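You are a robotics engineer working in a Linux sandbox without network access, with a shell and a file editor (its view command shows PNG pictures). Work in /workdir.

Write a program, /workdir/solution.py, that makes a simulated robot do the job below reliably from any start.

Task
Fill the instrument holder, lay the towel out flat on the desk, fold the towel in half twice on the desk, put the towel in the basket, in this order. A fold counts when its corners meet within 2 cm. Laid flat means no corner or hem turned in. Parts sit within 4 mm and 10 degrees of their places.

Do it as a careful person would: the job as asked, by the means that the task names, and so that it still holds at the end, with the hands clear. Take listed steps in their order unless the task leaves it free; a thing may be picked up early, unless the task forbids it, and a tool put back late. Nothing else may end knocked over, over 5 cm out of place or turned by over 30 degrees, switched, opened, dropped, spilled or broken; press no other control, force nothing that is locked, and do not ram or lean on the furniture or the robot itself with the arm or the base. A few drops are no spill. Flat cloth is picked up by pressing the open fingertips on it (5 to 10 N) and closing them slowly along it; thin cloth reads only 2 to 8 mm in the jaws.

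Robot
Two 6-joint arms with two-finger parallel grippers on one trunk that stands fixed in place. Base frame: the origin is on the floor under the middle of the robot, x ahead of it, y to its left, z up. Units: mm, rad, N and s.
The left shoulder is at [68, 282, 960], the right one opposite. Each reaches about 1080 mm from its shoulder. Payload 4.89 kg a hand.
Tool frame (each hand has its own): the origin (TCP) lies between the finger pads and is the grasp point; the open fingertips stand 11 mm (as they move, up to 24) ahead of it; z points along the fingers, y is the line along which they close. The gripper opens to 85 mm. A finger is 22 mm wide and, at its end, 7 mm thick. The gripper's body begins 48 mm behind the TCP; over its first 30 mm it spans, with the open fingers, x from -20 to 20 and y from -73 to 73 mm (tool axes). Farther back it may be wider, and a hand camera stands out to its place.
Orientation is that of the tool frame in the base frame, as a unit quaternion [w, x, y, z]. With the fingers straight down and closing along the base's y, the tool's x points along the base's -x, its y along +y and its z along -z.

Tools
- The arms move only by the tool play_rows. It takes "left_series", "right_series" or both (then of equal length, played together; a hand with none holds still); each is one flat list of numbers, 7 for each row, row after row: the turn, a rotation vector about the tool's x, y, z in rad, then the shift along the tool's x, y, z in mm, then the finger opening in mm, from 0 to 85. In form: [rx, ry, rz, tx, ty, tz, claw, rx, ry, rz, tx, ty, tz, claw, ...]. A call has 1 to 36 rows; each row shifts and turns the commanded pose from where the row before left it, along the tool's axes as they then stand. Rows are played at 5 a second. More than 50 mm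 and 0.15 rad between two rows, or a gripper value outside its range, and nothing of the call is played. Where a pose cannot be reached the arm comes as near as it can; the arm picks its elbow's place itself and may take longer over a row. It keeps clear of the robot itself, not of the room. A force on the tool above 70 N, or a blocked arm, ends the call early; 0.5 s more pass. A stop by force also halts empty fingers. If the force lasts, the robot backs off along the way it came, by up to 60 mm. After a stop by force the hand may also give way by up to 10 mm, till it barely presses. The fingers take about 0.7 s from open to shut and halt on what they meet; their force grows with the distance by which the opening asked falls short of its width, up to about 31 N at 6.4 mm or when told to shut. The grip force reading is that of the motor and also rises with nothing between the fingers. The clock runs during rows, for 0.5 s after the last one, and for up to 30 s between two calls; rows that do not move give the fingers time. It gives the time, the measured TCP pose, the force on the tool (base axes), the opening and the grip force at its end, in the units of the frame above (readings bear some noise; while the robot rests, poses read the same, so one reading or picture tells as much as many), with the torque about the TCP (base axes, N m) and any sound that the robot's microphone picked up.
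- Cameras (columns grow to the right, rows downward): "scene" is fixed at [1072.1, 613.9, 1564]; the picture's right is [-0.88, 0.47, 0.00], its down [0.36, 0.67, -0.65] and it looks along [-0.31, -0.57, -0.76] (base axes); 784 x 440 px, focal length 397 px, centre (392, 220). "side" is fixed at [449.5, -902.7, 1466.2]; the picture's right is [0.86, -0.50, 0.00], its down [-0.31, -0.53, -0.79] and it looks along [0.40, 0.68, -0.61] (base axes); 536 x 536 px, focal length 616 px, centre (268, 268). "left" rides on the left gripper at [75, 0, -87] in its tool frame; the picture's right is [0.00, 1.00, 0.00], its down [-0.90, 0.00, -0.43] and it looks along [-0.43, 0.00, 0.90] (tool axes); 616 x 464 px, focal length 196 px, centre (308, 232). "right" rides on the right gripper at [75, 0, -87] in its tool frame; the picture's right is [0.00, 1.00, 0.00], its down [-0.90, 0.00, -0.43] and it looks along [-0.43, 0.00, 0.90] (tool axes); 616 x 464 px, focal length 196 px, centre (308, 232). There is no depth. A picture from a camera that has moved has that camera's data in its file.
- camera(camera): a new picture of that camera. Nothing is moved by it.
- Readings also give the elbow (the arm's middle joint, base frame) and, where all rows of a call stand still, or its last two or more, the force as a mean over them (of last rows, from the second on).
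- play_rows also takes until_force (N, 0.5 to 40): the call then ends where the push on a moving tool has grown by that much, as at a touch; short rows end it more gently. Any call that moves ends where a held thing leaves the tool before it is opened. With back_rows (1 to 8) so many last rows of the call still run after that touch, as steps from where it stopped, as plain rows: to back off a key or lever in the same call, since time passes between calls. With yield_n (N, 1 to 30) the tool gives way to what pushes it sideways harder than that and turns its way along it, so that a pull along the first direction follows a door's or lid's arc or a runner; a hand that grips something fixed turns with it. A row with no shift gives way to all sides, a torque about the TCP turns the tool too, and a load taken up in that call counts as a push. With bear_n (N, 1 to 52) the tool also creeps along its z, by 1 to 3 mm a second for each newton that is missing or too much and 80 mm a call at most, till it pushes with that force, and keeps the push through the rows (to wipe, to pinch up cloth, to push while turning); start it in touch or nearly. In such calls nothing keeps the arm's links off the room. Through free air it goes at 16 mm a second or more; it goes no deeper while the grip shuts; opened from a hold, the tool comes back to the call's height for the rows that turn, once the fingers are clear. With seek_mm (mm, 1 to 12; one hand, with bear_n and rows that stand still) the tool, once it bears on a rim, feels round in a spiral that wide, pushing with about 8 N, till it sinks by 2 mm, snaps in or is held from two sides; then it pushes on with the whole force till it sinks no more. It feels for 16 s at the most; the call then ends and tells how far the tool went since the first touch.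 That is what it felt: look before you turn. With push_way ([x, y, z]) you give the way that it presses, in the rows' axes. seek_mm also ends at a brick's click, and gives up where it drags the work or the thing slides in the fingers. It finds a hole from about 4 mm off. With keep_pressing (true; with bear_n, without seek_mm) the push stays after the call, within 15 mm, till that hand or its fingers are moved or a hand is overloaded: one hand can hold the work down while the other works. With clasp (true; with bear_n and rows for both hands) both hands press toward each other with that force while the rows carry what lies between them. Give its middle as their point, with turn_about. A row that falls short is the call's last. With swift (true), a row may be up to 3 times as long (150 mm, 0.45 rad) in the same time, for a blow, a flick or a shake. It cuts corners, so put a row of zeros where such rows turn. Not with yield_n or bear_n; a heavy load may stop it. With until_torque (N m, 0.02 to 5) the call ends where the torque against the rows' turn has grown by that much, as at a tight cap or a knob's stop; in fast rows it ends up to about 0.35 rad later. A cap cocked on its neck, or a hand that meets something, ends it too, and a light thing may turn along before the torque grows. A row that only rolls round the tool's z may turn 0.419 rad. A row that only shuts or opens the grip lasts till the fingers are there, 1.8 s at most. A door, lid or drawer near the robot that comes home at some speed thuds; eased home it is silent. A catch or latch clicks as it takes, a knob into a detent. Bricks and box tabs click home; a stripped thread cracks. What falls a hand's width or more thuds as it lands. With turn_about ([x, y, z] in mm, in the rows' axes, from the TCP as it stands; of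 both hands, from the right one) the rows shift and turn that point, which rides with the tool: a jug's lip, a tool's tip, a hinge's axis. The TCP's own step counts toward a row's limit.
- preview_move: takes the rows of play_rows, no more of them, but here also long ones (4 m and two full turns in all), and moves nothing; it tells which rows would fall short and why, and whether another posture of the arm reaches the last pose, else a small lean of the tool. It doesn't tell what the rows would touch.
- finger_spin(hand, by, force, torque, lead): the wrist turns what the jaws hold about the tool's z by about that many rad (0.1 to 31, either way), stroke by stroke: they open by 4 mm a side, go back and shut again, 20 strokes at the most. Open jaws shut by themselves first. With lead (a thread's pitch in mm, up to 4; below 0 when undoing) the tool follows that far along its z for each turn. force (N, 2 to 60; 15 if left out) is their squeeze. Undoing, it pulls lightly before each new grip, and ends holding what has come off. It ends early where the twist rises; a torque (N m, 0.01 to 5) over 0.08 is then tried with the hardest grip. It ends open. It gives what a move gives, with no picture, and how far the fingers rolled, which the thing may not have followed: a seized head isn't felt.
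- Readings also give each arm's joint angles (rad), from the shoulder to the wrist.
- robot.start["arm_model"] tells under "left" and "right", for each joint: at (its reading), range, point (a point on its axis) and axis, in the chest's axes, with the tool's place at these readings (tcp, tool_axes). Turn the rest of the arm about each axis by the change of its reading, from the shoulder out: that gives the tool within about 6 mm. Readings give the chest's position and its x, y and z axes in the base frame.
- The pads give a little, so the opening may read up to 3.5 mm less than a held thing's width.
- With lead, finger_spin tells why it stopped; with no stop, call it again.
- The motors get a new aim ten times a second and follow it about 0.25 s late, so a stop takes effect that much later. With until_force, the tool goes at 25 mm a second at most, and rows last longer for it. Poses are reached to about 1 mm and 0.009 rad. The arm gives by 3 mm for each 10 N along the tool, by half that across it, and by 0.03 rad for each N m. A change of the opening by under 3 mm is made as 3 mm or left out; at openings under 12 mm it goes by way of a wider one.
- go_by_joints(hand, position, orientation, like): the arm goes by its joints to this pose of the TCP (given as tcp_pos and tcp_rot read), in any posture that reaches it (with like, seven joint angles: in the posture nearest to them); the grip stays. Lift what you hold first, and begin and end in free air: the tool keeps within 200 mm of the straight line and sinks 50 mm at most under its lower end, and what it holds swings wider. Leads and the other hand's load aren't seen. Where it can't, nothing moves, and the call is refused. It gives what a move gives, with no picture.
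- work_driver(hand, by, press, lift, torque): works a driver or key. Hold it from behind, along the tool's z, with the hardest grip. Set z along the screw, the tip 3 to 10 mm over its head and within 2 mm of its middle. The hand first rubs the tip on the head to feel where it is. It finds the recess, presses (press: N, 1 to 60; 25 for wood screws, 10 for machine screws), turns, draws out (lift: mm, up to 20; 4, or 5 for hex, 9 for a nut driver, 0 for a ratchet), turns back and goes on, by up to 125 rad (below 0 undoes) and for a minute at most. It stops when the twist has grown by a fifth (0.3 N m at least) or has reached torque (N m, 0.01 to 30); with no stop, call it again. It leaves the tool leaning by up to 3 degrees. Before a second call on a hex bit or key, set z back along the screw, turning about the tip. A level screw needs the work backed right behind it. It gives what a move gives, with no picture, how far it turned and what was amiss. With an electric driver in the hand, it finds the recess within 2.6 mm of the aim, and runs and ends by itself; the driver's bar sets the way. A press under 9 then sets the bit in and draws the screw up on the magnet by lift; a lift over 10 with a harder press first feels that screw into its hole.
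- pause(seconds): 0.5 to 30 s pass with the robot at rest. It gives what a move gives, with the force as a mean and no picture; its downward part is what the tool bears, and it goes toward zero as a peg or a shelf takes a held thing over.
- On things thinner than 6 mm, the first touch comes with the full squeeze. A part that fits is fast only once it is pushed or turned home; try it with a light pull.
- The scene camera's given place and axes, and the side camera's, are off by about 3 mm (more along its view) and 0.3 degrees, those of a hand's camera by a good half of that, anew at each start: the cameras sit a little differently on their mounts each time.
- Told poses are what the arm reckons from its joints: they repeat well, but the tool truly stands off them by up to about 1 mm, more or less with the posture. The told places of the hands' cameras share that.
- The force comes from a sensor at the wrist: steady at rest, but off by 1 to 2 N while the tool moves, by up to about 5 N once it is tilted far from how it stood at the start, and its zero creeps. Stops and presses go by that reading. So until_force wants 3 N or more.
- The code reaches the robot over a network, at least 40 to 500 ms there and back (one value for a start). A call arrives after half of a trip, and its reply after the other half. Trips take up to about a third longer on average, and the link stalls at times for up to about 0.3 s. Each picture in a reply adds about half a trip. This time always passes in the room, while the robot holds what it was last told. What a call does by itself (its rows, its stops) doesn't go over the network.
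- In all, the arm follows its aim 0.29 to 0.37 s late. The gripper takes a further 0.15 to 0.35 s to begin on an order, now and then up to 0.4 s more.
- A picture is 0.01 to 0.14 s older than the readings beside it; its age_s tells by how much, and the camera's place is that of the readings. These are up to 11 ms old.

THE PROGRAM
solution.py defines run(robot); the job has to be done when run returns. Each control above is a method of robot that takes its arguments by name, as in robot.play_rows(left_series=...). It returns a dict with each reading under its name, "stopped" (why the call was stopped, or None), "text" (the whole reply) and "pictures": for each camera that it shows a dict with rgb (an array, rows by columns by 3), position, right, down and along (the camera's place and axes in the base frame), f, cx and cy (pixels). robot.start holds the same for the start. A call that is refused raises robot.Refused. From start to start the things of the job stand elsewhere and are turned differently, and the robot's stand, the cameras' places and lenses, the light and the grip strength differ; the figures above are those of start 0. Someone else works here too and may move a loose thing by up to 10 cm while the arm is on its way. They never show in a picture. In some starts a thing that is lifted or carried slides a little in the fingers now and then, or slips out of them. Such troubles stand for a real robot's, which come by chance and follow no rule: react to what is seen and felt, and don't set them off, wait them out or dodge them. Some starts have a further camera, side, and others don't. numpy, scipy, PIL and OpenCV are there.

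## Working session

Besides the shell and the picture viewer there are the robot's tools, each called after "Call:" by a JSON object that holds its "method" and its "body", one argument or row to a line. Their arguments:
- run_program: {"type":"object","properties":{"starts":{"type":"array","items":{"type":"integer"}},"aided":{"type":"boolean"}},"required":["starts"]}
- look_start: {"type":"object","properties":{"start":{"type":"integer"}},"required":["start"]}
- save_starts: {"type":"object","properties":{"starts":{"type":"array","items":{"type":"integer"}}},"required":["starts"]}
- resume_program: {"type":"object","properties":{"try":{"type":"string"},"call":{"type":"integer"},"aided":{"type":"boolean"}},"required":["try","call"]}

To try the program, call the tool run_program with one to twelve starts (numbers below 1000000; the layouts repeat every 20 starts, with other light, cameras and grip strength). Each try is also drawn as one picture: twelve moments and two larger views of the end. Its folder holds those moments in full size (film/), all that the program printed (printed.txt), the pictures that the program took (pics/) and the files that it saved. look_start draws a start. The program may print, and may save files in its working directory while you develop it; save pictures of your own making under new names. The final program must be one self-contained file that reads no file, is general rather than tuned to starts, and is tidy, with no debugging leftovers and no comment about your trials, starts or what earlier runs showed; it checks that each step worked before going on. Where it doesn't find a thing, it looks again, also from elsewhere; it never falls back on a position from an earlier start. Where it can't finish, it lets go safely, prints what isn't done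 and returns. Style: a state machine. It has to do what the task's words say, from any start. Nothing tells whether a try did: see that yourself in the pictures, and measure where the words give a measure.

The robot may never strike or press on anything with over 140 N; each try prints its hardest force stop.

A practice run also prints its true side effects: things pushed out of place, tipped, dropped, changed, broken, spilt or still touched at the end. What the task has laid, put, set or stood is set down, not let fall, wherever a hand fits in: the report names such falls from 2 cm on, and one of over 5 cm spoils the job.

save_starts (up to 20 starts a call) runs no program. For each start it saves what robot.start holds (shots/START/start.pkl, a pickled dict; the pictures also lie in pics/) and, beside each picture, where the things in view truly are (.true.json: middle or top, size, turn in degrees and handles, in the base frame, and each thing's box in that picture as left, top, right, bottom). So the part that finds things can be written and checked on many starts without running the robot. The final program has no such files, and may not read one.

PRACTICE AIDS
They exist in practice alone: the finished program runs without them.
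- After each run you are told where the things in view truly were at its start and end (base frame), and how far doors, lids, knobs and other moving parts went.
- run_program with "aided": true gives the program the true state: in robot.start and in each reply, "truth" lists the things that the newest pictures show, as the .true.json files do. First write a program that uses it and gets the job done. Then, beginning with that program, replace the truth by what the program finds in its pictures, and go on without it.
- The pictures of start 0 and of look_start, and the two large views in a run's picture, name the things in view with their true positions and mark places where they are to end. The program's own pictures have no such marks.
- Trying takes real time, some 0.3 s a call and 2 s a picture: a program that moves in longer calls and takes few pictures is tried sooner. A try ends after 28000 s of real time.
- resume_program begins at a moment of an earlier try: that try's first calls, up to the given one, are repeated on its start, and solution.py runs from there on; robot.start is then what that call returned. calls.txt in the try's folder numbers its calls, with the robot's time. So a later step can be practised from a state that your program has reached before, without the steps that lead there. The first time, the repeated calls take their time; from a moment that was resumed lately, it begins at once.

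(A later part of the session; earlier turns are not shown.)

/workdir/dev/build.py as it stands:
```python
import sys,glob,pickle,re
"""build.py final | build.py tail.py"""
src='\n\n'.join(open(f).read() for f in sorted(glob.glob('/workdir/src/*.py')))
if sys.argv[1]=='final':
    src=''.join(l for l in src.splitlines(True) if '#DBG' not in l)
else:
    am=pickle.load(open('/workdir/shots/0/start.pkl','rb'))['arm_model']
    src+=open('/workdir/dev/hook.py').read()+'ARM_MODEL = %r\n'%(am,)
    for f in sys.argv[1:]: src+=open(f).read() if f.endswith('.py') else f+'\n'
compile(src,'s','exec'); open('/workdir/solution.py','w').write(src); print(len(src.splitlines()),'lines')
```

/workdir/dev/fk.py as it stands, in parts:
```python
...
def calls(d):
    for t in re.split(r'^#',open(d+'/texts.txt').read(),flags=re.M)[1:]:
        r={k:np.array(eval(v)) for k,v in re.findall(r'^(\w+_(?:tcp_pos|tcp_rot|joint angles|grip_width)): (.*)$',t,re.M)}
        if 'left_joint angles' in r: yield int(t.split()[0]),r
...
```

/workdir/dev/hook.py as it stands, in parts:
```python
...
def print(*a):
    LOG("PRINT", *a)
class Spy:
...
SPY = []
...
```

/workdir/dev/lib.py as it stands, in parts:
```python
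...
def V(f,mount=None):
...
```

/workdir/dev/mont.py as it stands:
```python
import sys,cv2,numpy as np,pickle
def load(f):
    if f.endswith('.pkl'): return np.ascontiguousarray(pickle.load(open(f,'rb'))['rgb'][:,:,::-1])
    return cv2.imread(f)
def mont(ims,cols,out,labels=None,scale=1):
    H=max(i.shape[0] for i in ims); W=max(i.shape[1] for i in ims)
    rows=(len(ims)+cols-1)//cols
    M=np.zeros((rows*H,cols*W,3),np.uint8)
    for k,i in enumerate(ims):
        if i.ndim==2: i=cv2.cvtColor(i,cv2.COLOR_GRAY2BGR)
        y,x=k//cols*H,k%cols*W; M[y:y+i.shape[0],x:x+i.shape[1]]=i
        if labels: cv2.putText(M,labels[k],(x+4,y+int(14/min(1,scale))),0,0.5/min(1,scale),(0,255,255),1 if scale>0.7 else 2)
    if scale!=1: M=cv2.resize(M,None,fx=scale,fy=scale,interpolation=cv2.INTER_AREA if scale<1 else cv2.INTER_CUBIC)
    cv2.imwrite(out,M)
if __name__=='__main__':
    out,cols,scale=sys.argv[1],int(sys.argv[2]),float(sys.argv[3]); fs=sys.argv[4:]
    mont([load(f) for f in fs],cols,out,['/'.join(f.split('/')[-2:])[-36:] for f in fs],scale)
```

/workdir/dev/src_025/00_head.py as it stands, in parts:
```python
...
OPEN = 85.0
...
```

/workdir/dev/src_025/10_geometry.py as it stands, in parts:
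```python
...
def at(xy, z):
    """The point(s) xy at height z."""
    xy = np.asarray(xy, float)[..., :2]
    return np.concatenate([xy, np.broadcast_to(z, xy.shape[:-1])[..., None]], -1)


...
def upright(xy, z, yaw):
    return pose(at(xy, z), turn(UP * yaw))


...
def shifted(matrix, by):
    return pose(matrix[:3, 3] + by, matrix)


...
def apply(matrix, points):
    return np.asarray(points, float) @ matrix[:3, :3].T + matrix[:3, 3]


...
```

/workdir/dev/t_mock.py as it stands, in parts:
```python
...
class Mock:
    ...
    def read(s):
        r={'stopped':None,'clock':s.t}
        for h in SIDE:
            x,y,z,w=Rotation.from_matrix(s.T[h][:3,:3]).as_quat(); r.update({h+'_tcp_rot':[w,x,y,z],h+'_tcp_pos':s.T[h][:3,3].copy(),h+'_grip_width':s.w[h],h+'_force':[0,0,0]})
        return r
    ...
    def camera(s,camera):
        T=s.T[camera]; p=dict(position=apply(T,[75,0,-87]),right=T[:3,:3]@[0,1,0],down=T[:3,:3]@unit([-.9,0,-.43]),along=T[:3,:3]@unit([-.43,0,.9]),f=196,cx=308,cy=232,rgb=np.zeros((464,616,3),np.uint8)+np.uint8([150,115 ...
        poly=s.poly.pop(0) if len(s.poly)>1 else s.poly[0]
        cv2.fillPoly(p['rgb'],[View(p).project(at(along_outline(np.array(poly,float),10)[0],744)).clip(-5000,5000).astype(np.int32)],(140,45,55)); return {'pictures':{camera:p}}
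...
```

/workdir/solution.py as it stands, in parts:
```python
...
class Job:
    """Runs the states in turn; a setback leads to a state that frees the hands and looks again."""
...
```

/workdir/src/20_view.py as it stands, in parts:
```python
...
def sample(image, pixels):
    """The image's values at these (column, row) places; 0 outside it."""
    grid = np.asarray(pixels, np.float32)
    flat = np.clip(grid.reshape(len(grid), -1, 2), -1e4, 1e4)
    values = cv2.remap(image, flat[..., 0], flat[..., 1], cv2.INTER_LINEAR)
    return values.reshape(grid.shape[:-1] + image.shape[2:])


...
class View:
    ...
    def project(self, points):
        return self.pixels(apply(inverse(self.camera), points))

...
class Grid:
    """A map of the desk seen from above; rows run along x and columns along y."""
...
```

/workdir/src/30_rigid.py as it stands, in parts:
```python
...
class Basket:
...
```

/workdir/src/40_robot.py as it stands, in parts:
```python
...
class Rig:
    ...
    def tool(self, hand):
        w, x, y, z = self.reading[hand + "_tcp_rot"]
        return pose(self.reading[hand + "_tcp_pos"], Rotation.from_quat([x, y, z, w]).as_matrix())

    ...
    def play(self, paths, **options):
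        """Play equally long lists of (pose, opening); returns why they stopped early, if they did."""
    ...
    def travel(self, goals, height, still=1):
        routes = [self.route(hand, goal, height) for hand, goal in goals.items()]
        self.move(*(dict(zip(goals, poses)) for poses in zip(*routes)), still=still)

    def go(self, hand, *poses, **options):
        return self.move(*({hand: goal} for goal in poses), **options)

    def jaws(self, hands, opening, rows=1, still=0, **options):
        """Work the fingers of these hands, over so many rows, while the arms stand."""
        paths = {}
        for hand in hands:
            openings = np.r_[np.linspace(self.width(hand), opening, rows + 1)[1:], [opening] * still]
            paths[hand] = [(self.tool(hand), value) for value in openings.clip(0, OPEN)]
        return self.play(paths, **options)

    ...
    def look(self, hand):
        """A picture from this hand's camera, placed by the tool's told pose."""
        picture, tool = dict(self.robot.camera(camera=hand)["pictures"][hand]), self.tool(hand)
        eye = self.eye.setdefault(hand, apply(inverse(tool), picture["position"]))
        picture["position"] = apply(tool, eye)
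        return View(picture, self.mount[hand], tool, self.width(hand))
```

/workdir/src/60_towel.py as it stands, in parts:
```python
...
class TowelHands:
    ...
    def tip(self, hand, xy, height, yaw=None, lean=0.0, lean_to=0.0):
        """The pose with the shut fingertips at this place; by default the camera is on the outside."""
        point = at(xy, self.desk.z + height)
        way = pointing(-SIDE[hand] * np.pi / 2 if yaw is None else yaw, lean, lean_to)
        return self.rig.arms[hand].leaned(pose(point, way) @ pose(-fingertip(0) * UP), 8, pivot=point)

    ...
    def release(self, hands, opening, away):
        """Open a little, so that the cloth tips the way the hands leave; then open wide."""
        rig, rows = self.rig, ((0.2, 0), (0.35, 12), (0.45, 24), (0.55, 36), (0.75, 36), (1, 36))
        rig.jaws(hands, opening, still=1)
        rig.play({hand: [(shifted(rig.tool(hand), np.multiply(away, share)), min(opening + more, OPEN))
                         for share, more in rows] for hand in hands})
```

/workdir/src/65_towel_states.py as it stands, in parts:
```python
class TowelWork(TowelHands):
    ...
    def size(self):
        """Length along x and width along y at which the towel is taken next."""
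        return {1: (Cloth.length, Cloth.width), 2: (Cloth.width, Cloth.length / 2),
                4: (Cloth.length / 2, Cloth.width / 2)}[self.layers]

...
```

View /workdir/v/c.png

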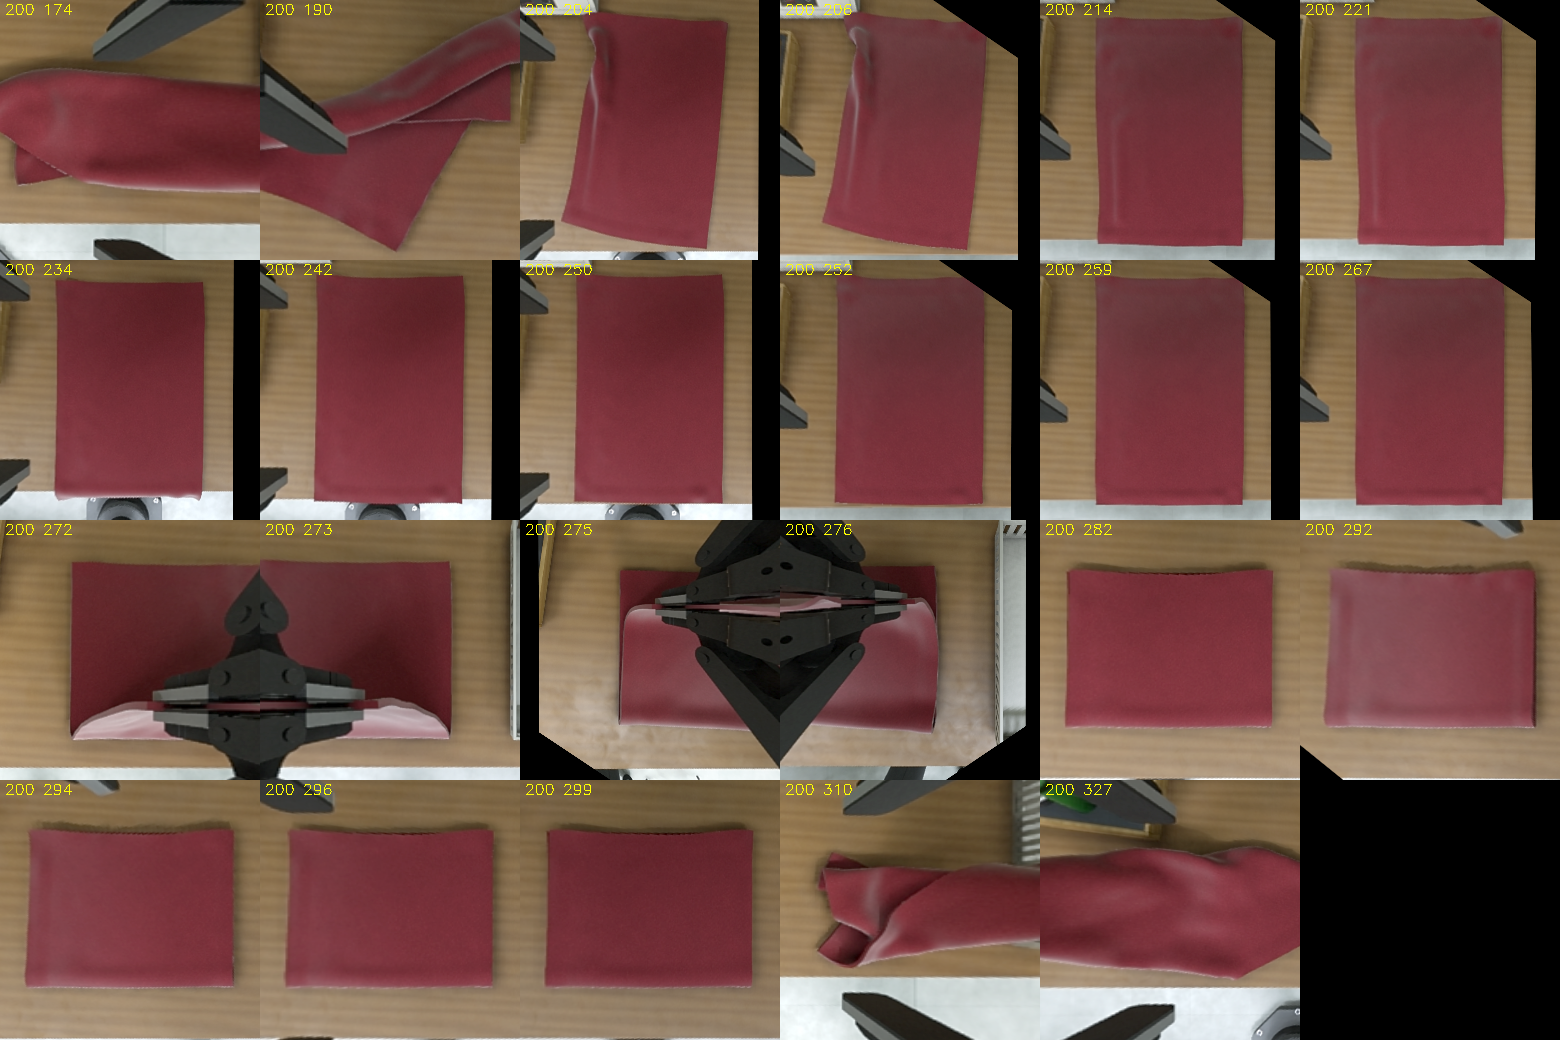

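View /workdir/v/a.png

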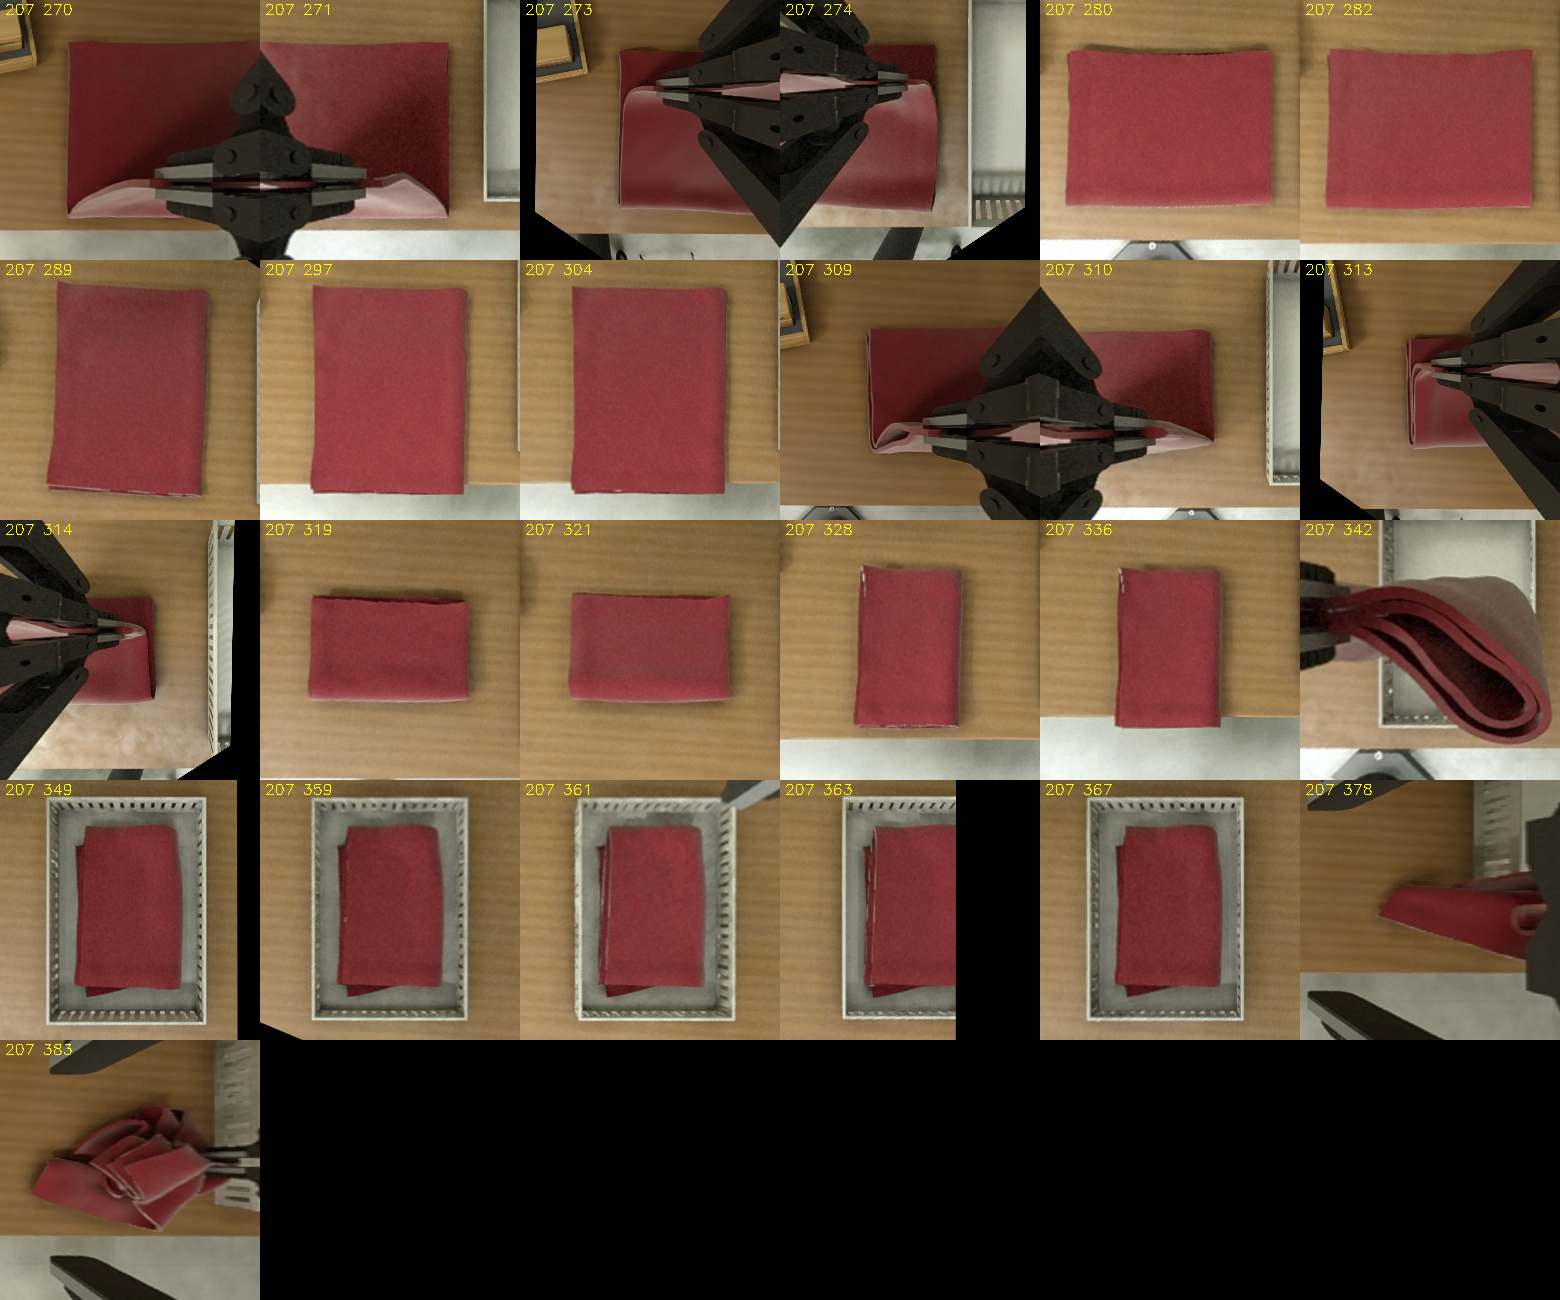

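```bash
cd /workdir; cp solution.py dev/solution_026.py; cp -r src dev/src_026; sed -n 296,316p runs/026_start207/calls.txt; ls runs/026_start207/pics | grep -E "^3[34].*png" | tr '\n' ' '; grep -n camera runs/026_start207/calls.txt | wc -l; ls runs/026_start207/pics/*.png | awk -F/ '{print NR-4, $NF}' | grep -E " 3[34]"; grep camera runs/026_start207/calls.txt | awk '{print NR, $0}' | sed -n 60,76p; grep -E "^excess" runs/025_start123/log.txt; awk '/before basket/{p=1} p' runs/025_start123/log.txt | cut -c1-210 | head -20
```

```text
296 746.8 s play_rows
297 747.0 s camera
298 749.7 s play_rows
299 756.2 s play_rows
300 758.1 s play_rows
301 760.2 s play_rows
302 762.8 s play_rows
303 763.0 s camera
304 765.3 s play_rows
305 767.4 s play_rows
306 768.6 s play_rows
307 770.7 s play_rows
308 771.9 s play_rows
309 773.9 s play_rows
310 775.2 s play_rows
311 777.2 s play_rows
312 781.9 s play_rows
313 782.0 s camera
314 784.4 s play_rows
315 784.5 s camera
316 789.6 s play_rows
336_right.png 342_right.png 349_right.png 108
65 336_right.png
66 342_right.png
67 349_right.png
60 269 686.5 s camera
61 270 686.8 s camera
62 275 696.1 s camera
63 277 698.6 s camera
64 284 716.6 s camera
65 291 730.7 s camera
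66 297 747.0 s camera
67 303 763.0 s camera
68 313 782.0 s camera
69 315 784.5 s camera
70 317 789.8 s camera
71 319 792.3 s camera
72 321 795.7 s camera
73 331 827.6 s camera
74 336 844.4 s camera
75 352 895.0 s camera
76 365 940.8 s camera
excess [1.8 6.3] 0.99
excess [-0.4 10. ] 1.0
excess [1.3 8.4] 0.98
before basket GAP ([(7, 6), (8, 7), (9, 2), (15, 4), (15, 8), (18, 3)], [[578, -30, 762], [575, -29, 744], [580, -26, 748], [581, -24, 757]])
  #282 play_ t=661.5 rt=1503 10  R [527.2, -57.4, 830.5] F[1.1, 0.1, 0.3] w72.5 
  #283 play_ t=663.6 rt=1505 6  R [571.4, -57.0, 760.1] F[0.6, 0.4, 0.0] w72.5 
  #284 play_ t=666.0 rt=1515 3  R [571.8, -56.9, 761.5] F[1.46, 0.32, 1.16] w9.2 
clamped 4 [9.2]
  #285 play_ t=670.1 rt=1541 16  R [742.8, -56.4, 1057.3] F[-0.3, 0.4, -0.5] w8.4 
  #286 play_ t=674.9 rt=1572 20  R [793.0, -467.6, 1063.0] F[-0.04, 0.32, -0.46] w8.4 
  #287 snap s064_right ([[805.0, -445.0, 1058.0], [783.0, -443.0, 1054.0], [786.0, -439.0, 1050.0], [796.0, -436.0, 1053.0]], 0.08, 1058.0)
basket [ 788.2 -467.5  739.9] -0.03 0.83
  #288 play_ t=678.5 rt=1595 7  R [884.8, -454.0, 1063.3] F[-0.01, 0.41, 0.06] w8.4 
  #289 play_ t=685.0 rt=1623 28  R [692.0, -428.3, 785.0] F[0.61, -0.07, 1.09] w8.4 
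  #290 snap s065_right ([[706.0, -405.0, 785.0], [687.0, -404.0, 772.0], [691.0, -400.0, 769.0], [698.0, -396.0, 776.0]], 0.25, 785.0)
held GAP ([(6, 6), (11, 8), (14, 14), (15, 12), (22, 16), (23, 19)], [[706, -405, 785], [687, -404, 772], [691, -400, 769], [698, -396, 776]])
  #291 play_ t=687.1 rt=1631 2  R [692.0, -428.3, 784.9] F[0.49, 0.09, 0.76] w34.4 
  #292 play_ t=689.1 rt=1635 6  R [669.8, -428.1, 854.4] F[0.6, 0.1, 0.0] w69.9 
  #293 snap s066_right ([[689.0, -399.0, 767.0], [673.0, -403.0, 750.0], [686.0, -396.0, 752.0], [690.0, -394.0, 761.0]], 0.26, 778.0)
unpatted ([(8, 5), (10, 4), (15, 15), (16, 4), (22, 19), (24, 16)], [[689, -399, 767], [673, -403, 750], [686, -396, 752], [690, -394, 761]])
  #294 play_ t=692.5 rt=1639 7  R [708.3, -413.0, 816.1] F[-0.08, 0.26, 0.25] w12.0 
  #295 play_ t=694.1 rt=1643 4  R [707.8, -412.9, 786.9] F[0.0, 0.4, 1.5] w12.0 
  #296 play_ t=695.6 rt=1651 3 {'bear_n': 4} R [707.7, -412.9, 784.9] F[0.06, 0.34, 1.84] w12.0 
```

```bash
cd /workdir; sed -n 286,304p runs/026_start207/calls.txt | tr '\n' ';'; python3 - <<'E'
import json,glob
fs=sorted(glob.glob('/workdir/runs/026_start207/pics/*.json'))
cams=[l.split() for l in open('/workdir/runs/026_start207/calls.txt') if 'camera' in l]
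fs=[f for f in fs if '/000_' not in f]; print(len(fs),len(cams))
for f,c in list(zip(fs,cams))[63:70]: print(f[-14:],c[:2],json.load(open(f))['position'])
E
cat > dev/e26.py <<'E'
def run(robot):
    SPY.append(Spy(robot)); job = Job(SPY[0]); w, rig = job.towel, job.rig
    rig.claw["right"] = 0.0
    rig.look("right")
    rig.jaws(["right"], 34, still=1); rig.look("right")
    T = rig.tool("right")
    for share, more in ((0.2, 0), (0.35, 12), (0.45, 24), (0.55, 36), (0.75, 36), (1, 36)):
        rig.play({"right": [(shifted(T, np.multiply((-22, 0, 70), share)), 34 + more)]}); rig.look("right")
E
cd dev; python3 build.py e26.py
```

```text
286 722.2 s play_rows;287 723.7 s play_rows;288 725.5 s play_rows;289 727.0 s play_rows;290 730.5 s play_rows;291 730.7 s camera;292 733.9 s play_rows;293 735.9 s play_rows;294 738.5 s play_rows;295 742.6 s play_rows;296 746.8 s play_rows;297 747.0 s camera;298 749.7 s play_rows;299 756.2 s play_rows;300 758.1 s play_rows;301 760.2 s play_rows;302 762.8 s play_rows;303 763.0 s camera;304 765.3 s play_rows;108 108
328_right.json ['284', '716.6'] [582.5, -212.3, 1105.8]
336_right.json ['291', '730.7'] [584.3, -211.6, 1106.7]
342_right.json ['297', '747.0'] [795.9, -544.0, 1149.2]
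349_right.json ['303', '763.0'] [791.8, -485.1, 1071.4]
359_right.json ['313', '782.0'] [762.9, -451.7, 1167.2]
361_right.json ['315', '784.5'] [760.6, -300.3, 1166.9]
363_right.json ['317', '789.8'] [719.5, -344.0, 1160.4]
2029 lines
```

Call:
{"method": "resume_program", "body": {
  "try": "026_start207",
  "call": 299,
  "aided": true
}}

```text
start 207: the program ran to its end; ended at 769 s after 15 calls; force stops 0; side effects: none; picture: runs/027_start207/film.png
truly, at the start (base frame, mm): instrument holder middle [917.0, 153.0, 751.0], turned 101.0 degrees; tone block middle [822.0, 384.0, 758.0], turned -103.0 degrees; cowbell middle [723.0, 271.0, 755.0], turned -91.0 degrees; pitch pipe middle [732.0, 470.0, 752.0], turned 60.0 degrees; hand bell middle [647.0, 170.0, 786.0], turned 178.0 degrees; tube shaker middle [683.0, -23.0, 775.0], turned -113.0 degrees; tube shaker middle [782.0, -12.0, 775.0], turned -102.0 degrees; towel middle [818.0, -189.0, 763.0], its own corners [[870.0, -220.0, 743.0], [944.0, -137.0, 746.0], [847.0, -103.0, 746.0], [655.0, -240.0, 782.0]], 23% lying open; desk top [940.0, -100.0, 740.0], turned -90.0 degrees; basket top [790.0, -470.0, 744.0], turned -90.0 degrees; basket middle [790.0, -470.0, 760.0], turned -90.0 degrees
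truly, at the end (base frame, mm): instrument holder middle [917.0, 153.0, 751.0], turned 101.0 degrees; tone block middle [862.0, 104.0, 764.0], turned 100.0 degrees; cowbell middle [985.0, 112.0, 761.0], turned 101.0 degrees; pitch pipe middle [964.0, 219.0, 758.0], turned 145.0 degrees; hand bell middle [917.0, 128.0, 792.0], turned -171.0 degrees; tube shaker middle [900.0, 217.0, 781.0], turned -88.0 degrees; tube shaker middle [838.0, 206.0, 781.0], turned -91.0 degrees; towel middle [788.0, -472.0, 756.0], its own corners [[682.0, -397.0, 752.0], [686.0, -395.0, 759.0], [686.0, -404.0, 766.0], [663.0, -410.0, 747.0]], 27% lying open; desk top [940.0, -100.0, 740.0], turned -90.0 degrees; basket top [790.0, -470.0, 744.0], turned -90.0 degrees; basket middle [790.0, -470.0, 760.0], turned -90.0 degrees
```

```bash
cd /workdir; cut -c1-170 runs/027_start207/log.txt; cat > dev/crop.py <<'E'
exec(open('/workdir/dev/lib.py').read())
ims=[];lab=[]
for f in sys.argv[1:]:
    v=V(f); ims.append(np.uint8(255*(cv2.resize(v.bgr[160:360,190:430],None,fx=1.6,fy=1.6,interpolation=cv2.INTER_CUBIC)/255)**0.6)); lab.append(f[-14:-10])
mont(ims,4,'/workdir/v/a.png',lab)
E
python3 dev/crop.py runs/027_start207/s*.pkl
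```

```text
  #1 snap s001_right ([[689.0, -400.0, 774.0], [693.0, -398.0, 778.0], [699.0, -409.0, 784.0], [683.0, -409.0, 774.0]], 0.25, 787.0)
  #2 play_ t=758.4 rt=9 2  R [693.1, -430.7, 785.5] F[-1.53, 0.89, 0.2] w33.6 
  #3 snap s002_right ([[689.0, -397.0, 772.0], [692.0, -397.0, 777.0], [696.0, -406.0, 786.0], [677.0, -406.0, 771.0]], 0.26, 786.0)
  #4 play_ t=759.7 rt=14 1  R [689.4, -430.8, 799.8] F[-2.4, 0.8, -0.8] w33.6 
  #5 snap s003_right ([[691.0, -398.0, 775.0], [694.0, -397.0, 781.0], [698.0, -407.0, 789.0], [679.0, -407.0, 778.0]], 0.26, 789.0)
  #6 play_ t=761.7 rt=19 1  R [685.0, -430.7, 809.5] F[-1.8, 0.6, -0.4] w45.6 
  #7 snap s004_right ([[682.0, -397.0, 752.0], [686.0, -395.0, 759.0], [686.0, -404.0, 766.0], [663.0, -410.0, 747.0]], 0.27, 773.0)
  #8 play_ t=763.7 rt=22 1  R [683.6, -430.4, 817.5] F[-2.0, 0.6, -0.7] w58.8 
  #9 snap s005_right ([[682.0, -397.0, 752.0], [686.0, -395.0, 759.0], [686.0, -404.0, 766.0], [663.0, -410.0, 747.0]], 0.27, 773.0)
  #10 play_ t=765.7 rt=25 1  R [680.9, -431.3, 823.6] F[-2.4, 0.5, -0.3] w70.8 
  #11 snap s006_right ([[682.0, -397.0, 752.0], [686.0, -395.0, 759.0], [686.0, -404.0, 766.0], [663.0, -410.0, 747.0]], 0.27, 773.0)
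  #12 play_ t=767.0 rt=27 1  R [676.6, -430.4, 838.2] F[-2.1, 1.5, -1.0] w70.8 
  #13 snap s007_right ([[682.0, -397.0, 752.0], [686.0, -395.0, 759.0], [686.0, -404.0, 766.0], [663.0, -410.0, 747.0]], 0.27, 773.0)
  #14 play_ t=768.2 rt=29 1  R [671.0, -430.8, 854.9] F[-2.4, 0.3, -0.4] w70.8 
  #15 snap s008_right ([[682.0, -397.0, 752.0], [686.0, -395.0, 759.0], [686.0, -404.0, 766.0], [663.0, -410.0, 747.0]], 0.27, 773.0)
```

View /workdir/v/a.png

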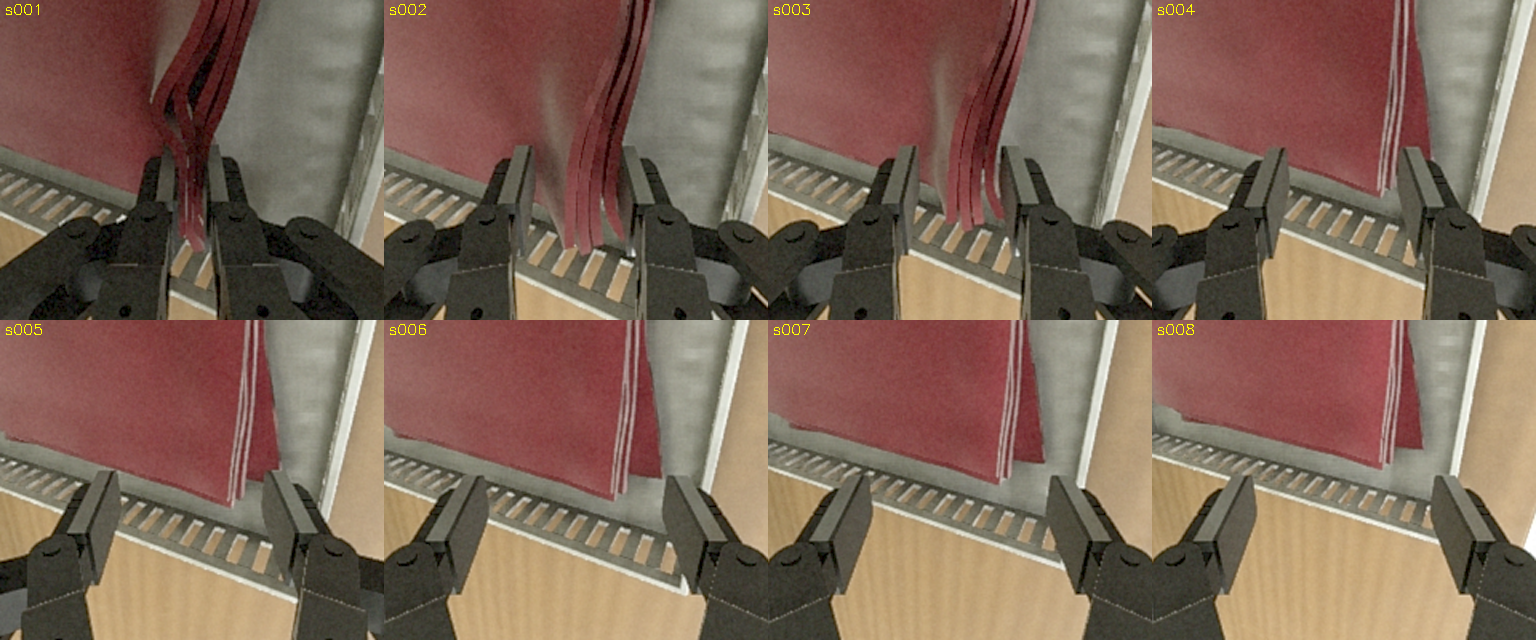

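```bash
cd /workdir; cat > dev/e26.py <<'E'
def run(robot):
    SPY.append(Spy(robot)); job = Job(SPY[0]); w, rig = job.towel, job.rig
    rig.claw["right"] = 0.0
    rig.jaws(["right"], 72, still=1); rig.look("right")
    rig.go("right", shifted(rig.tool("right"), (0, 0, 70)), step=20); rig.look("right")
E
cd dev; python3 build.py e26.py
```

```text
2026 lines
```

Call:
{"method": "resume_program", "body": {
  "try": "026_start207",
  "call": 299,
  "aided": true
}}

```text
start 207: the program ran to its end; ended at 761 s after 4 calls; force stops 0; side effects: none; picture: runs/028_start207/film.png
truly, at the start (base frame, mm): instrument holder middle [917.0, 153.0, 751.0], turned 101.0 degrees; tone block middle [822.0, 384.0, 758.0], turned -103.0 degrees; cowbell middle [723.0, 271.0, 755.0], turned -91.0 degrees; pitch pipe middle [732.0, 470.0, 752.0], turned 60.0 degrees; hand bell middle [647.0, 170.0, 786.0], turned 178.0 degrees; tube shaker middle [683.0, -23.0, 775.0], turned -113.0 degrees; tube shaker middle [782.0, -12.0, 775.0], turned -102.0 degrees; towel middle [818.0, -189.0, 763.0], its own corners [[870.0, -220.0, 743.0], [944.0, -137.0, 746.0], [847.0, -103.0, 746.0], [655.0, -240.0, 782.0]], 23% lying open; desk top [940.0, -100.0, 740.0], turned -90.0 degrees; basket top [790.0, -470.0, 744.0], turned -90.0 degrees; basket middle [790.0, -470.0, 760.0], turned -90.0 degrees
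truly, at the end (base frame, mm): instrument holder middle [917.0, 153.0, 751.0], turned 101.0 degrees; tone block middle [862.0, 104.0, 764.0], turned 100.0 degrees; cowbell middle [985.0, 112.0, 761.0], turned 101.0 degrees; pitch pipe middle [964.0, 219.0, 758.0], turned 145.0 degrees; hand bell middle [917.0, 128.0, 792.0], turned -171.0 degrees; tube shaker middle [900.0, 217.0, 781.0], turned -88.0 degrees; tube shaker middle [838.0, 206.0, 781.0], turned -91.0 degrees; towel middle [785.0, -472.0, 756.0], its own corners [[679.0, -397.0, 753.0], [683.0, -395.0, 760.0], [683.0, -404.0, 767.0], [660.0, -409.0, 747.0]], 27% lying open; desk top [940.0, -100.0, 740.0], turned -90.0 degrees; basket top [787.0, -470.0, 744.0], turned -90.0 degrees; basket middle [787.0, -470.0, 760.0], turned -90.0 degrees
```

```bash
cd /workdir; cut -c1-170 $(ls -d runs/*_start207 | tail -1)/log.txt
```

```text
  #1 play_ t=758.3 rt=7 2  R [693.1, -430.7, 785.5] F[-1.5, 0.89, 0.11] w71.5 
  #2 snap s001_right ([[680.0, -397.0, 754.0], [683.0, -395.0, 762.0], [683.0, -404.0, 769.0], [666.0, -408.0, 762.0]], 0.27, 773.0)
  #3 play_ t=760.2 rt=12 4  R [692.9, -430.6, 855.2] F[-1.6, 0.6, -0.3] w71.5 
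  #4 snap s002_right ([[679.0, -397.0, 753.0], [683.0, -395.0, 760.0], [683.0, -404.0, 767.0], [660.0, -409.0, 747.0]], 0.27, 773.0)
```

```bash
cd /workdir; cat > dev/e26.py <<'E'
def run(robot):
    SPY.append(Spy(robot)); job = Job(SPY[0]); self, rig, desk = job.towel, job.rig, job.desk
    rig.claw["right"] = 0.0; self.layers = 4; desk.basket = upright((790, -470), 740, 0); length, width = self.size(); inset = 36
    free, end, side = length - self.overhangs[4], 27 - length / 2, width / 2 - inset
    def over(x, y, height, lean=0.0, turned=0.0):
        return self.tip("right", apply(desk.basket, (x, y, 0)), Basket.floor + height, np.pi / 2 + turned, lean, 0.0)
    def see(): rig.look("right"); rig.robot.camera(camera="scene")
    first, *legs = WAY(free, end, side)
    rig.go("right", over(*first), step=25, still=3); see()
    for leg in legs:
        rig.go("right", *(over(*one) for one in leg), step=15, still=2); see()
    self.release(["right"], 34, (-22, 0, 70))
    rig.claw["right"] = OPEN
    rig.travel({"right": self.tip("right", desk.basket[:2, 3] + (0, 60), 220)}, 0); rig.look("right")
    rig.travel({"right": self.tip("right", desk.basket[:2, 3] + (0, 230), 90)}, 0); rig.look("right")
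E
cd dev; python3 build.py e26.py 'WAY = lambda f, e, s: [(e+f+2, .35*s, f+90), [(e+f+2, .35*s, f+10)], [(e+25+.45*f, .55*s, .65*f, .2)], [(e+25+.15*f, .75*s, .3*f, .4), (e+25, s, 20, .45)], [(e, s, 20, .45)]]'
```

```text
2037 lines
```

Call:
{"method": "resume_program", "body": {
  "try": "026_start207",
  "call": 296,
  "aided": true
}}

```text
start 207: the program ran to its end; ended at 772 s after 21 calls; force stops 0; side effects: none; picture: runs/029_start207/film.png
truly, at the start (base frame, mm): instrument holder middle [917.0, 153.0, 751.0], turned 101.0 degrees; tone block middle [822.0, 384.0, 758.0], turned -103.0 degrees; cowbell middle [723.0, 271.0, 755.0], turned -91.0 degrees; pitch pipe middle [732.0, 470.0, 752.0], turned 60.0 degrees; hand bell middle [647.0, 170.0, 786.0], turned 178.0 degrees; tube shaker middle [683.0, -23.0, 775.0], turned -113.0 degrees; tube shaker middle [782.0, -12.0, 775.0], turned -102.0 degrees; towel middle [818.0, -189.0, 763.0], its own corners [[870.0, -220.0, 743.0], [944.0, -137.0, 746.0], [847.0, -103.0, 746.0], [655.0, -240.0, 782.0]], 23% lying open; desk top [940.0, -100.0, 740.0], turned -90.0 degrees; basket top [790.0, -470.0, 744.0], turned -90.0 degrees; basket middle [790.0, -470.0, 760.0], turned -90.0 degrees
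truly, at the end (base frame, mm): instrument holder middle [917.0, 153.0, 751.0], turned 101.0 degrees; tone block middle [862.0, 104.0, 764.0], turned 100.0 degrees; cowbell middle [985.0, 112.0, 761.0], turned 101.0 degrees; pitch pipe middle [964.0, 219.0, 758.0], turned 145.0 degrees; hand bell middle [917.0, 128.0, 792.0], turned -171.0 degrees; tube shaker middle [900.0, 217.0, 781.0], turned -88.0 degrees; tube shaker middle [838.0, 206.0, 781.0], turned -91.0 degrees; towel middle [788.0, -472.0, 757.0], its own corners [[678.0, -396.0, 754.0], [685.0, -396.0, 760.0], [686.0, -405.0, 767.0], [675.0, -402.0, 747.0]], 26% lying open; desk top [940.0, -100.0, 740.0], turned -90.0 degrees; basket top [790.0, -470.0, 744.0], turned -90.0 degrees; basket middle [790.0, -470.0, 760.0], turned -90.0 degrees
```

```bash
cd /workdir; cat > dev/res.py <<'E'
exec(open('/workdir/dev/lib.py').read())
d=sorted(glob.glob('/workdir/runs/*_start*'))[-1]; ims=[];lab=[]
for l in open(d+'/log.txt'):
    if '_right (' in l or 'PRINT' in l: print(l.strip()[:150].replace('.0',''))
for f in sorted(glob.glob(d+'/s*scene.pkl')):
    v=V(f); c=v.project(np.array([[800.,-470,830]]))[0].astype(int); c=np.maximum(c,60)
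    ims.append(cv2.resize(v.bgr[c[1]-50:c[1]+50,c[0]-60:c[0]+60],(300,250),interpolation=cv2.INTER_CUBIC)); lab.append(f[-14:-10])
for f in sorted(glob.glob(d+'/s*right.pkl')):
    v=V(f); g=Grid((620,-620),(970,-320),1.2); im=np.ascontiguousarray(sample(v.bgr,v.project(at(g.xy,755))).transpose(1,0,2)[::-1])
    ims.append(np.uint8(255*(cv2.resize(im,(300,250))/255)**0.65)); lab.append(f[-14:-10])
mont(ims,6,'/workdir/v/a.png',lab)
E
python3 dev/res.py
```

```text
#2 snap s001_right ([[902, -427, 1055], [908, -425, 1057], [916, -435, 1060], [899, -434, 1058]], 08, 1060)
#5 snap s003_right ([[903, -427, 974], [908, -425, 975], [916, -435, 978], [899, -434, 977]], 07, 978)
#8 snap s005_right ([[807, -418, 892], [812, -416, 894], [820, -426, 898], [803, -425, 894]], 0.16, 898)
#11 snap s007_right ([[715, -401, 774], [719, -399, 778], [725, -410, 784], [710, -409, 772]], 0.24, 787)
#14 snap s009_right ([[690, -401, 774], [694, -399, 778], [700, -409, 783], [685, -408, 772]], 0.25, 787)
#19 snap s011_right ([[678, -396, 754], [685, -396, 760], [686, -405, 767], [675, -402, 747]], 0.26, 780)
#21 snap s012_right ([[678, -396, 754], [685, -396, 760], [686, -405, 767], [675, -402, 747]], 0.26, 780)
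```

View /workdir/v/a.png

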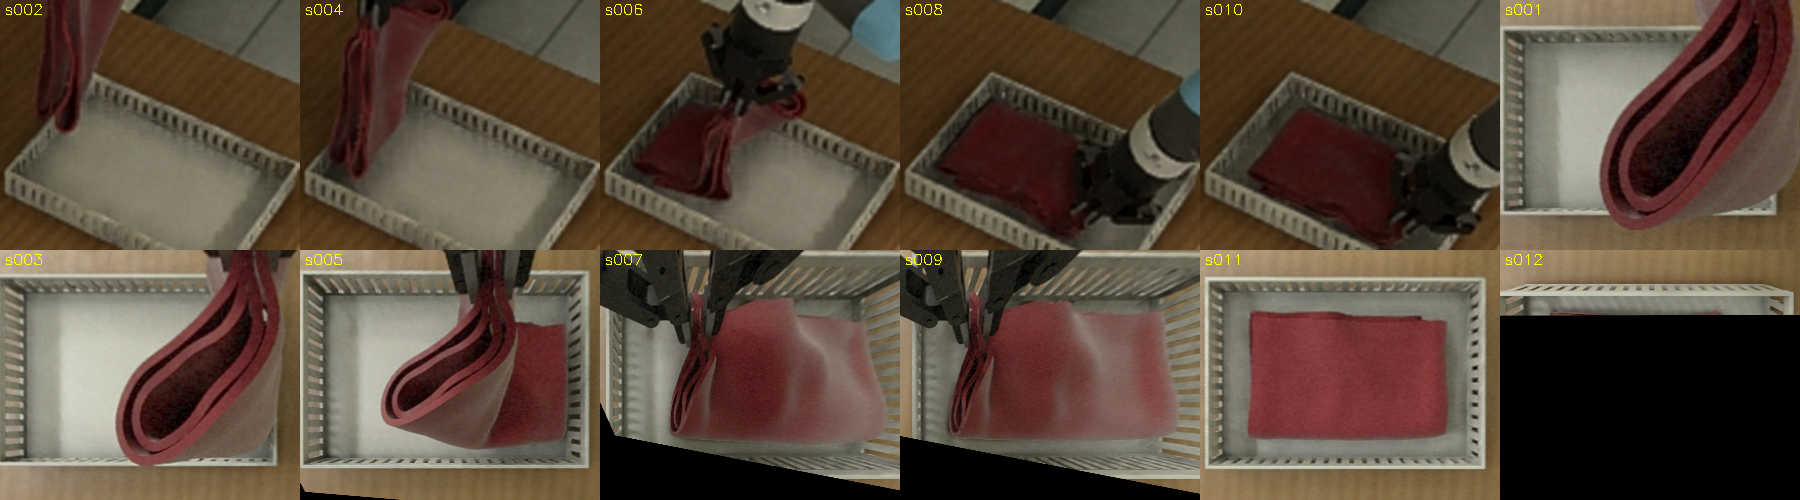

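```bash
cd /workdir/dev; sed -i '$d' e26.py; python3 build.py e26.py 'WAY = lambda f, e, s: [(e+f+8, .35*s, f+90), [(e+f+8, .35*s, f+5)], [(e+f-30, .4*s, f-10, .1), (e+f-75, .5*s, .85*f, .25)], [(e+f-130, .6*s, .62*f, .4)], [(e+f-175, .8*s, .3*f, .45), (e, s, 20, .45)]]'
```

```text
2036 lines
```

Call:
{"method": "resume_program", "body": {
  "try": "026_start207",
  "call": 296,
  "aided": true
}}

```text
start 207: the program ran to its end; ended at 769 s after 19 calls; force stops 0; side effects: none; picture: runs/030_start207/film.png
truly, at the start (base frame, mm): instrument holder middle [917.0, 153.0, 751.0], turned 101.0 degrees; tone block middle [822.0, 384.0, 758.0], turned -103.0 degrees; cowbell middle [723.0, 271.0, 755.0], turned -91.0 degrees; pitch pipe middle [732.0, 470.0, 752.0], turned 60.0 degrees; hand bell middle [647.0, 170.0, 786.0], turned 178.0 degrees; tube shaker middle [683.0, -23.0, 775.0], turned -113.0 degrees; tube shaker middle [782.0, -12.0, 775.0], turned -102.0 degrees; towel middle [818.0, -189.0, 763.0], its own corners [[870.0, -220.0, 743.0], [944.0, -137.0, 746.0], [847.0, -103.0, 746.0], [655.0, -240.0, 782.0]], 23% lying open; desk top [940.0, -100.0, 740.0], turned -90.0 degrees; basket top [790.0, -470.0, 744.0], turned -90.0 degrees; basket middle [790.0, -470.0, 760.0], turned -90.0 degrees
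truly, at the end (base frame, mm): instrument holder middle [917.0, 153.0, 751.0], turned 101.0 degrees; tone block middle [862.0, 104.0, 764.0], turned 100.0 degrees; cowbell middle [985.0, 112.0, 761.0], turned 101.0 degrees; pitch pipe middle [964.0, 219.0, 758.0], turned 145.0 degrees; hand bell middle [917.0, 128.0, 792.0], turned -171.0 degrees; tube shaker middle [900.0, 217.0, 781.0], turned -88.0 degrees; tube shaker middle [838.0, 206.0, 781.0], turned -91.0 degrees; towel middle [789.0, -471.0, 755.0], its own corners [[672.0, -401.0, 754.0], [687.0, -396.0, 759.0], [686.0, -405.0, 766.0], [669.0, -406.0, 747.0]], 26% lying open; desk top [940.0, -100.0, 740.0], turned -90.0 degrees; basket top [790.0, -470.0, 744.0], turned -90.0 degrees; basket middle [790.0, -470.0, 760.0], turned -90.0 degrees
```

```bash
cd /workdir; python3 dev/res.py
```

```text
#2 snap s001_right ([[908, -427, 1055], [913, -425, 1056], [921, -435, 1059], [904, -434, 1058]], 08, 1060)
#5 snap s003_right ([[909, -425, 969], [914, -423, 971], [922, -433, 973], [905, -432, 972]], 0.1, 973)
#8 snap s005_right ([[820, -421, 931], [825, -419, 934], [833, -429, 938], [816, -428, 933]], 0.14, 938)
#11 snap s007_right ([[765, -416, 883], [769, -414, 886], [776, -425, 891], [760, -424, 883]], 0.19, 891)
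#14 snap s009_right ([[689, -401, 774], [694, -399, 778], [700, -409, 783], [685, -409, 773]], 0.25, 787)
#19 snap s011_right ([[672, -401, 754], [687, -396, 759], [686, -405, 766], [669, -406, 747]], 0.26, 772)
```

View /workdir/v/a.png

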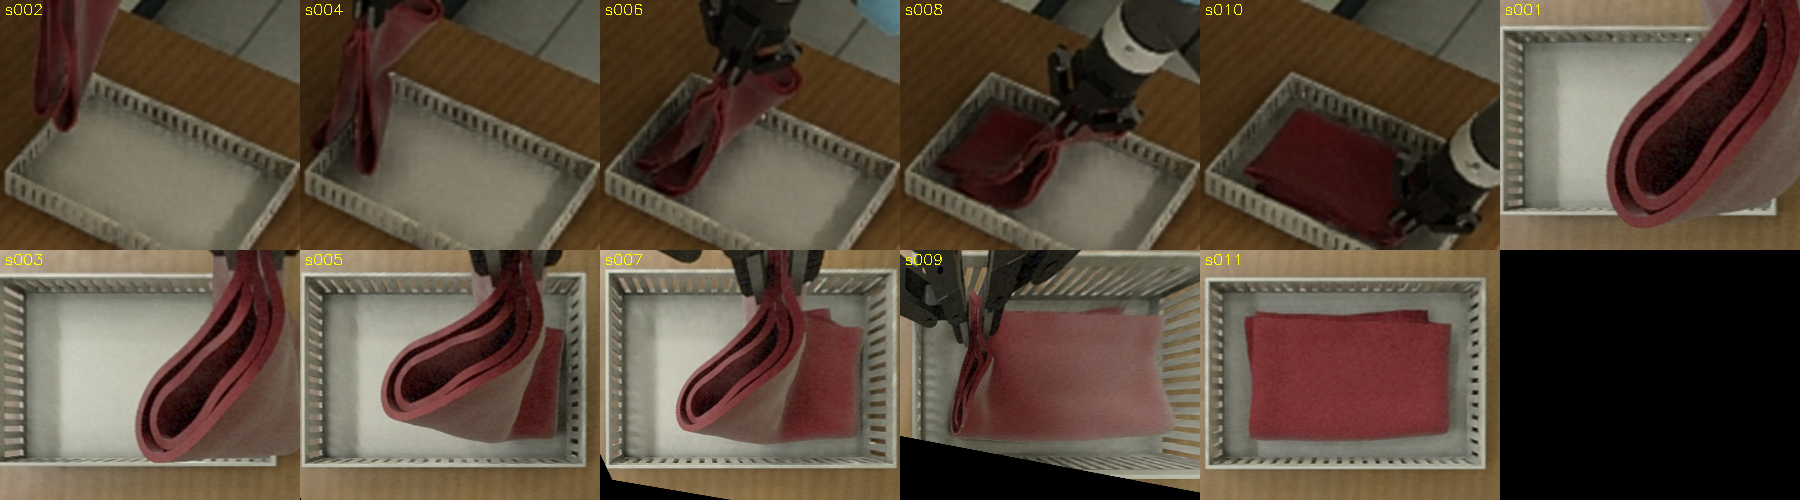

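```bash
cd /workdir/dev; python3 build.py e26.py 'WAY = lambda f, e, s: [(e+f-35, .5*s, f+90, 1.2), [(e+f-35, .5*s, f, 1.2)], [(e+.45*f, .65*s, .65*f, 1.2)], [(e+.15*f, .8*s, .33*f, 1.1)], [(e, s, 20, .45)]]'
```

```text
2036 lines
```

Call:
{"method": "resume_program", "body": {
  "try": "026_start207",
  "call": 296,
  "aided": true
}}

```text
start 207: the program ran to its end; ended at 770 s after 19 calls; force stops 0; side effects: none; picture: runs/031_start207/film.png
truly, at the start (base frame, mm): instrument holder middle [917.0, 153.0, 751.0], turned 101.0 degrees; tone block middle [822.0, 384.0, 758.0], turned -103.0 degrees; cowbell middle [723.0, 271.0, 755.0], turned -91.0 degrees; pitch pipe middle [732.0, 470.0, 752.0], turned 60.0 degrees; hand bell middle [647.0, 170.0, 786.0], turned 178.0 degrees; tube shaker middle [683.0, -23.0, 775.0], turned -113.0 degrees; tube shaker middle [782.0, -12.0, 775.0], turned -102.0 degrees; towel middle [818.0, -189.0, 763.0], its own corners [[870.0, -220.0, 743.0], [944.0, -137.0, 746.0], [847.0, -103.0, 746.0], [655.0, -240.0, 782.0]], 23% lying open; desk top [940.0, -100.0, 740.0], turned -90.0 degrees; basket top [790.0, -470.0, 744.0], turned -90.0 degrees; basket middle [790.0, -470.0, 760.0], turned -90.0 degrees
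truly, at the end (base frame, mm): instrument holder middle [917.0, 153.0, 751.0], turned 101.0 degrees; tone block middle [862.0, 104.0, 764.0], turned 100.0 degrees; cowbell middle [985.0, 112.0, 761.0], turned 101.0 degrees; pitch pipe middle [964.0, 219.0, 758.0], turned 145.0 degrees; hand bell middle [917.0, 128.0, 792.0], turned -171.0 degrees; tube shaker middle [900.0, 217.0, 781.0], turned -88.0 degrees; tube shaker middle [838.0, 206.0, 781.0], turned -91.0 degrees; towel middle [789.0, -470.0, 756.0], its own corners [[684.0, -399.0, 753.0], [681.0, -399.0, 759.0], [682.0, -407.0, 767.0], [676.0, -403.0, 747.0]], 26% lying open; desk top [940.0, -100.0, 740.0], turned -90.0 degrees; basket top [790.0, -470.0, 744.0], turned -90.0 degrees; basket middle [790.0, -470.0, 760.0], turned -90.0 degrees
```

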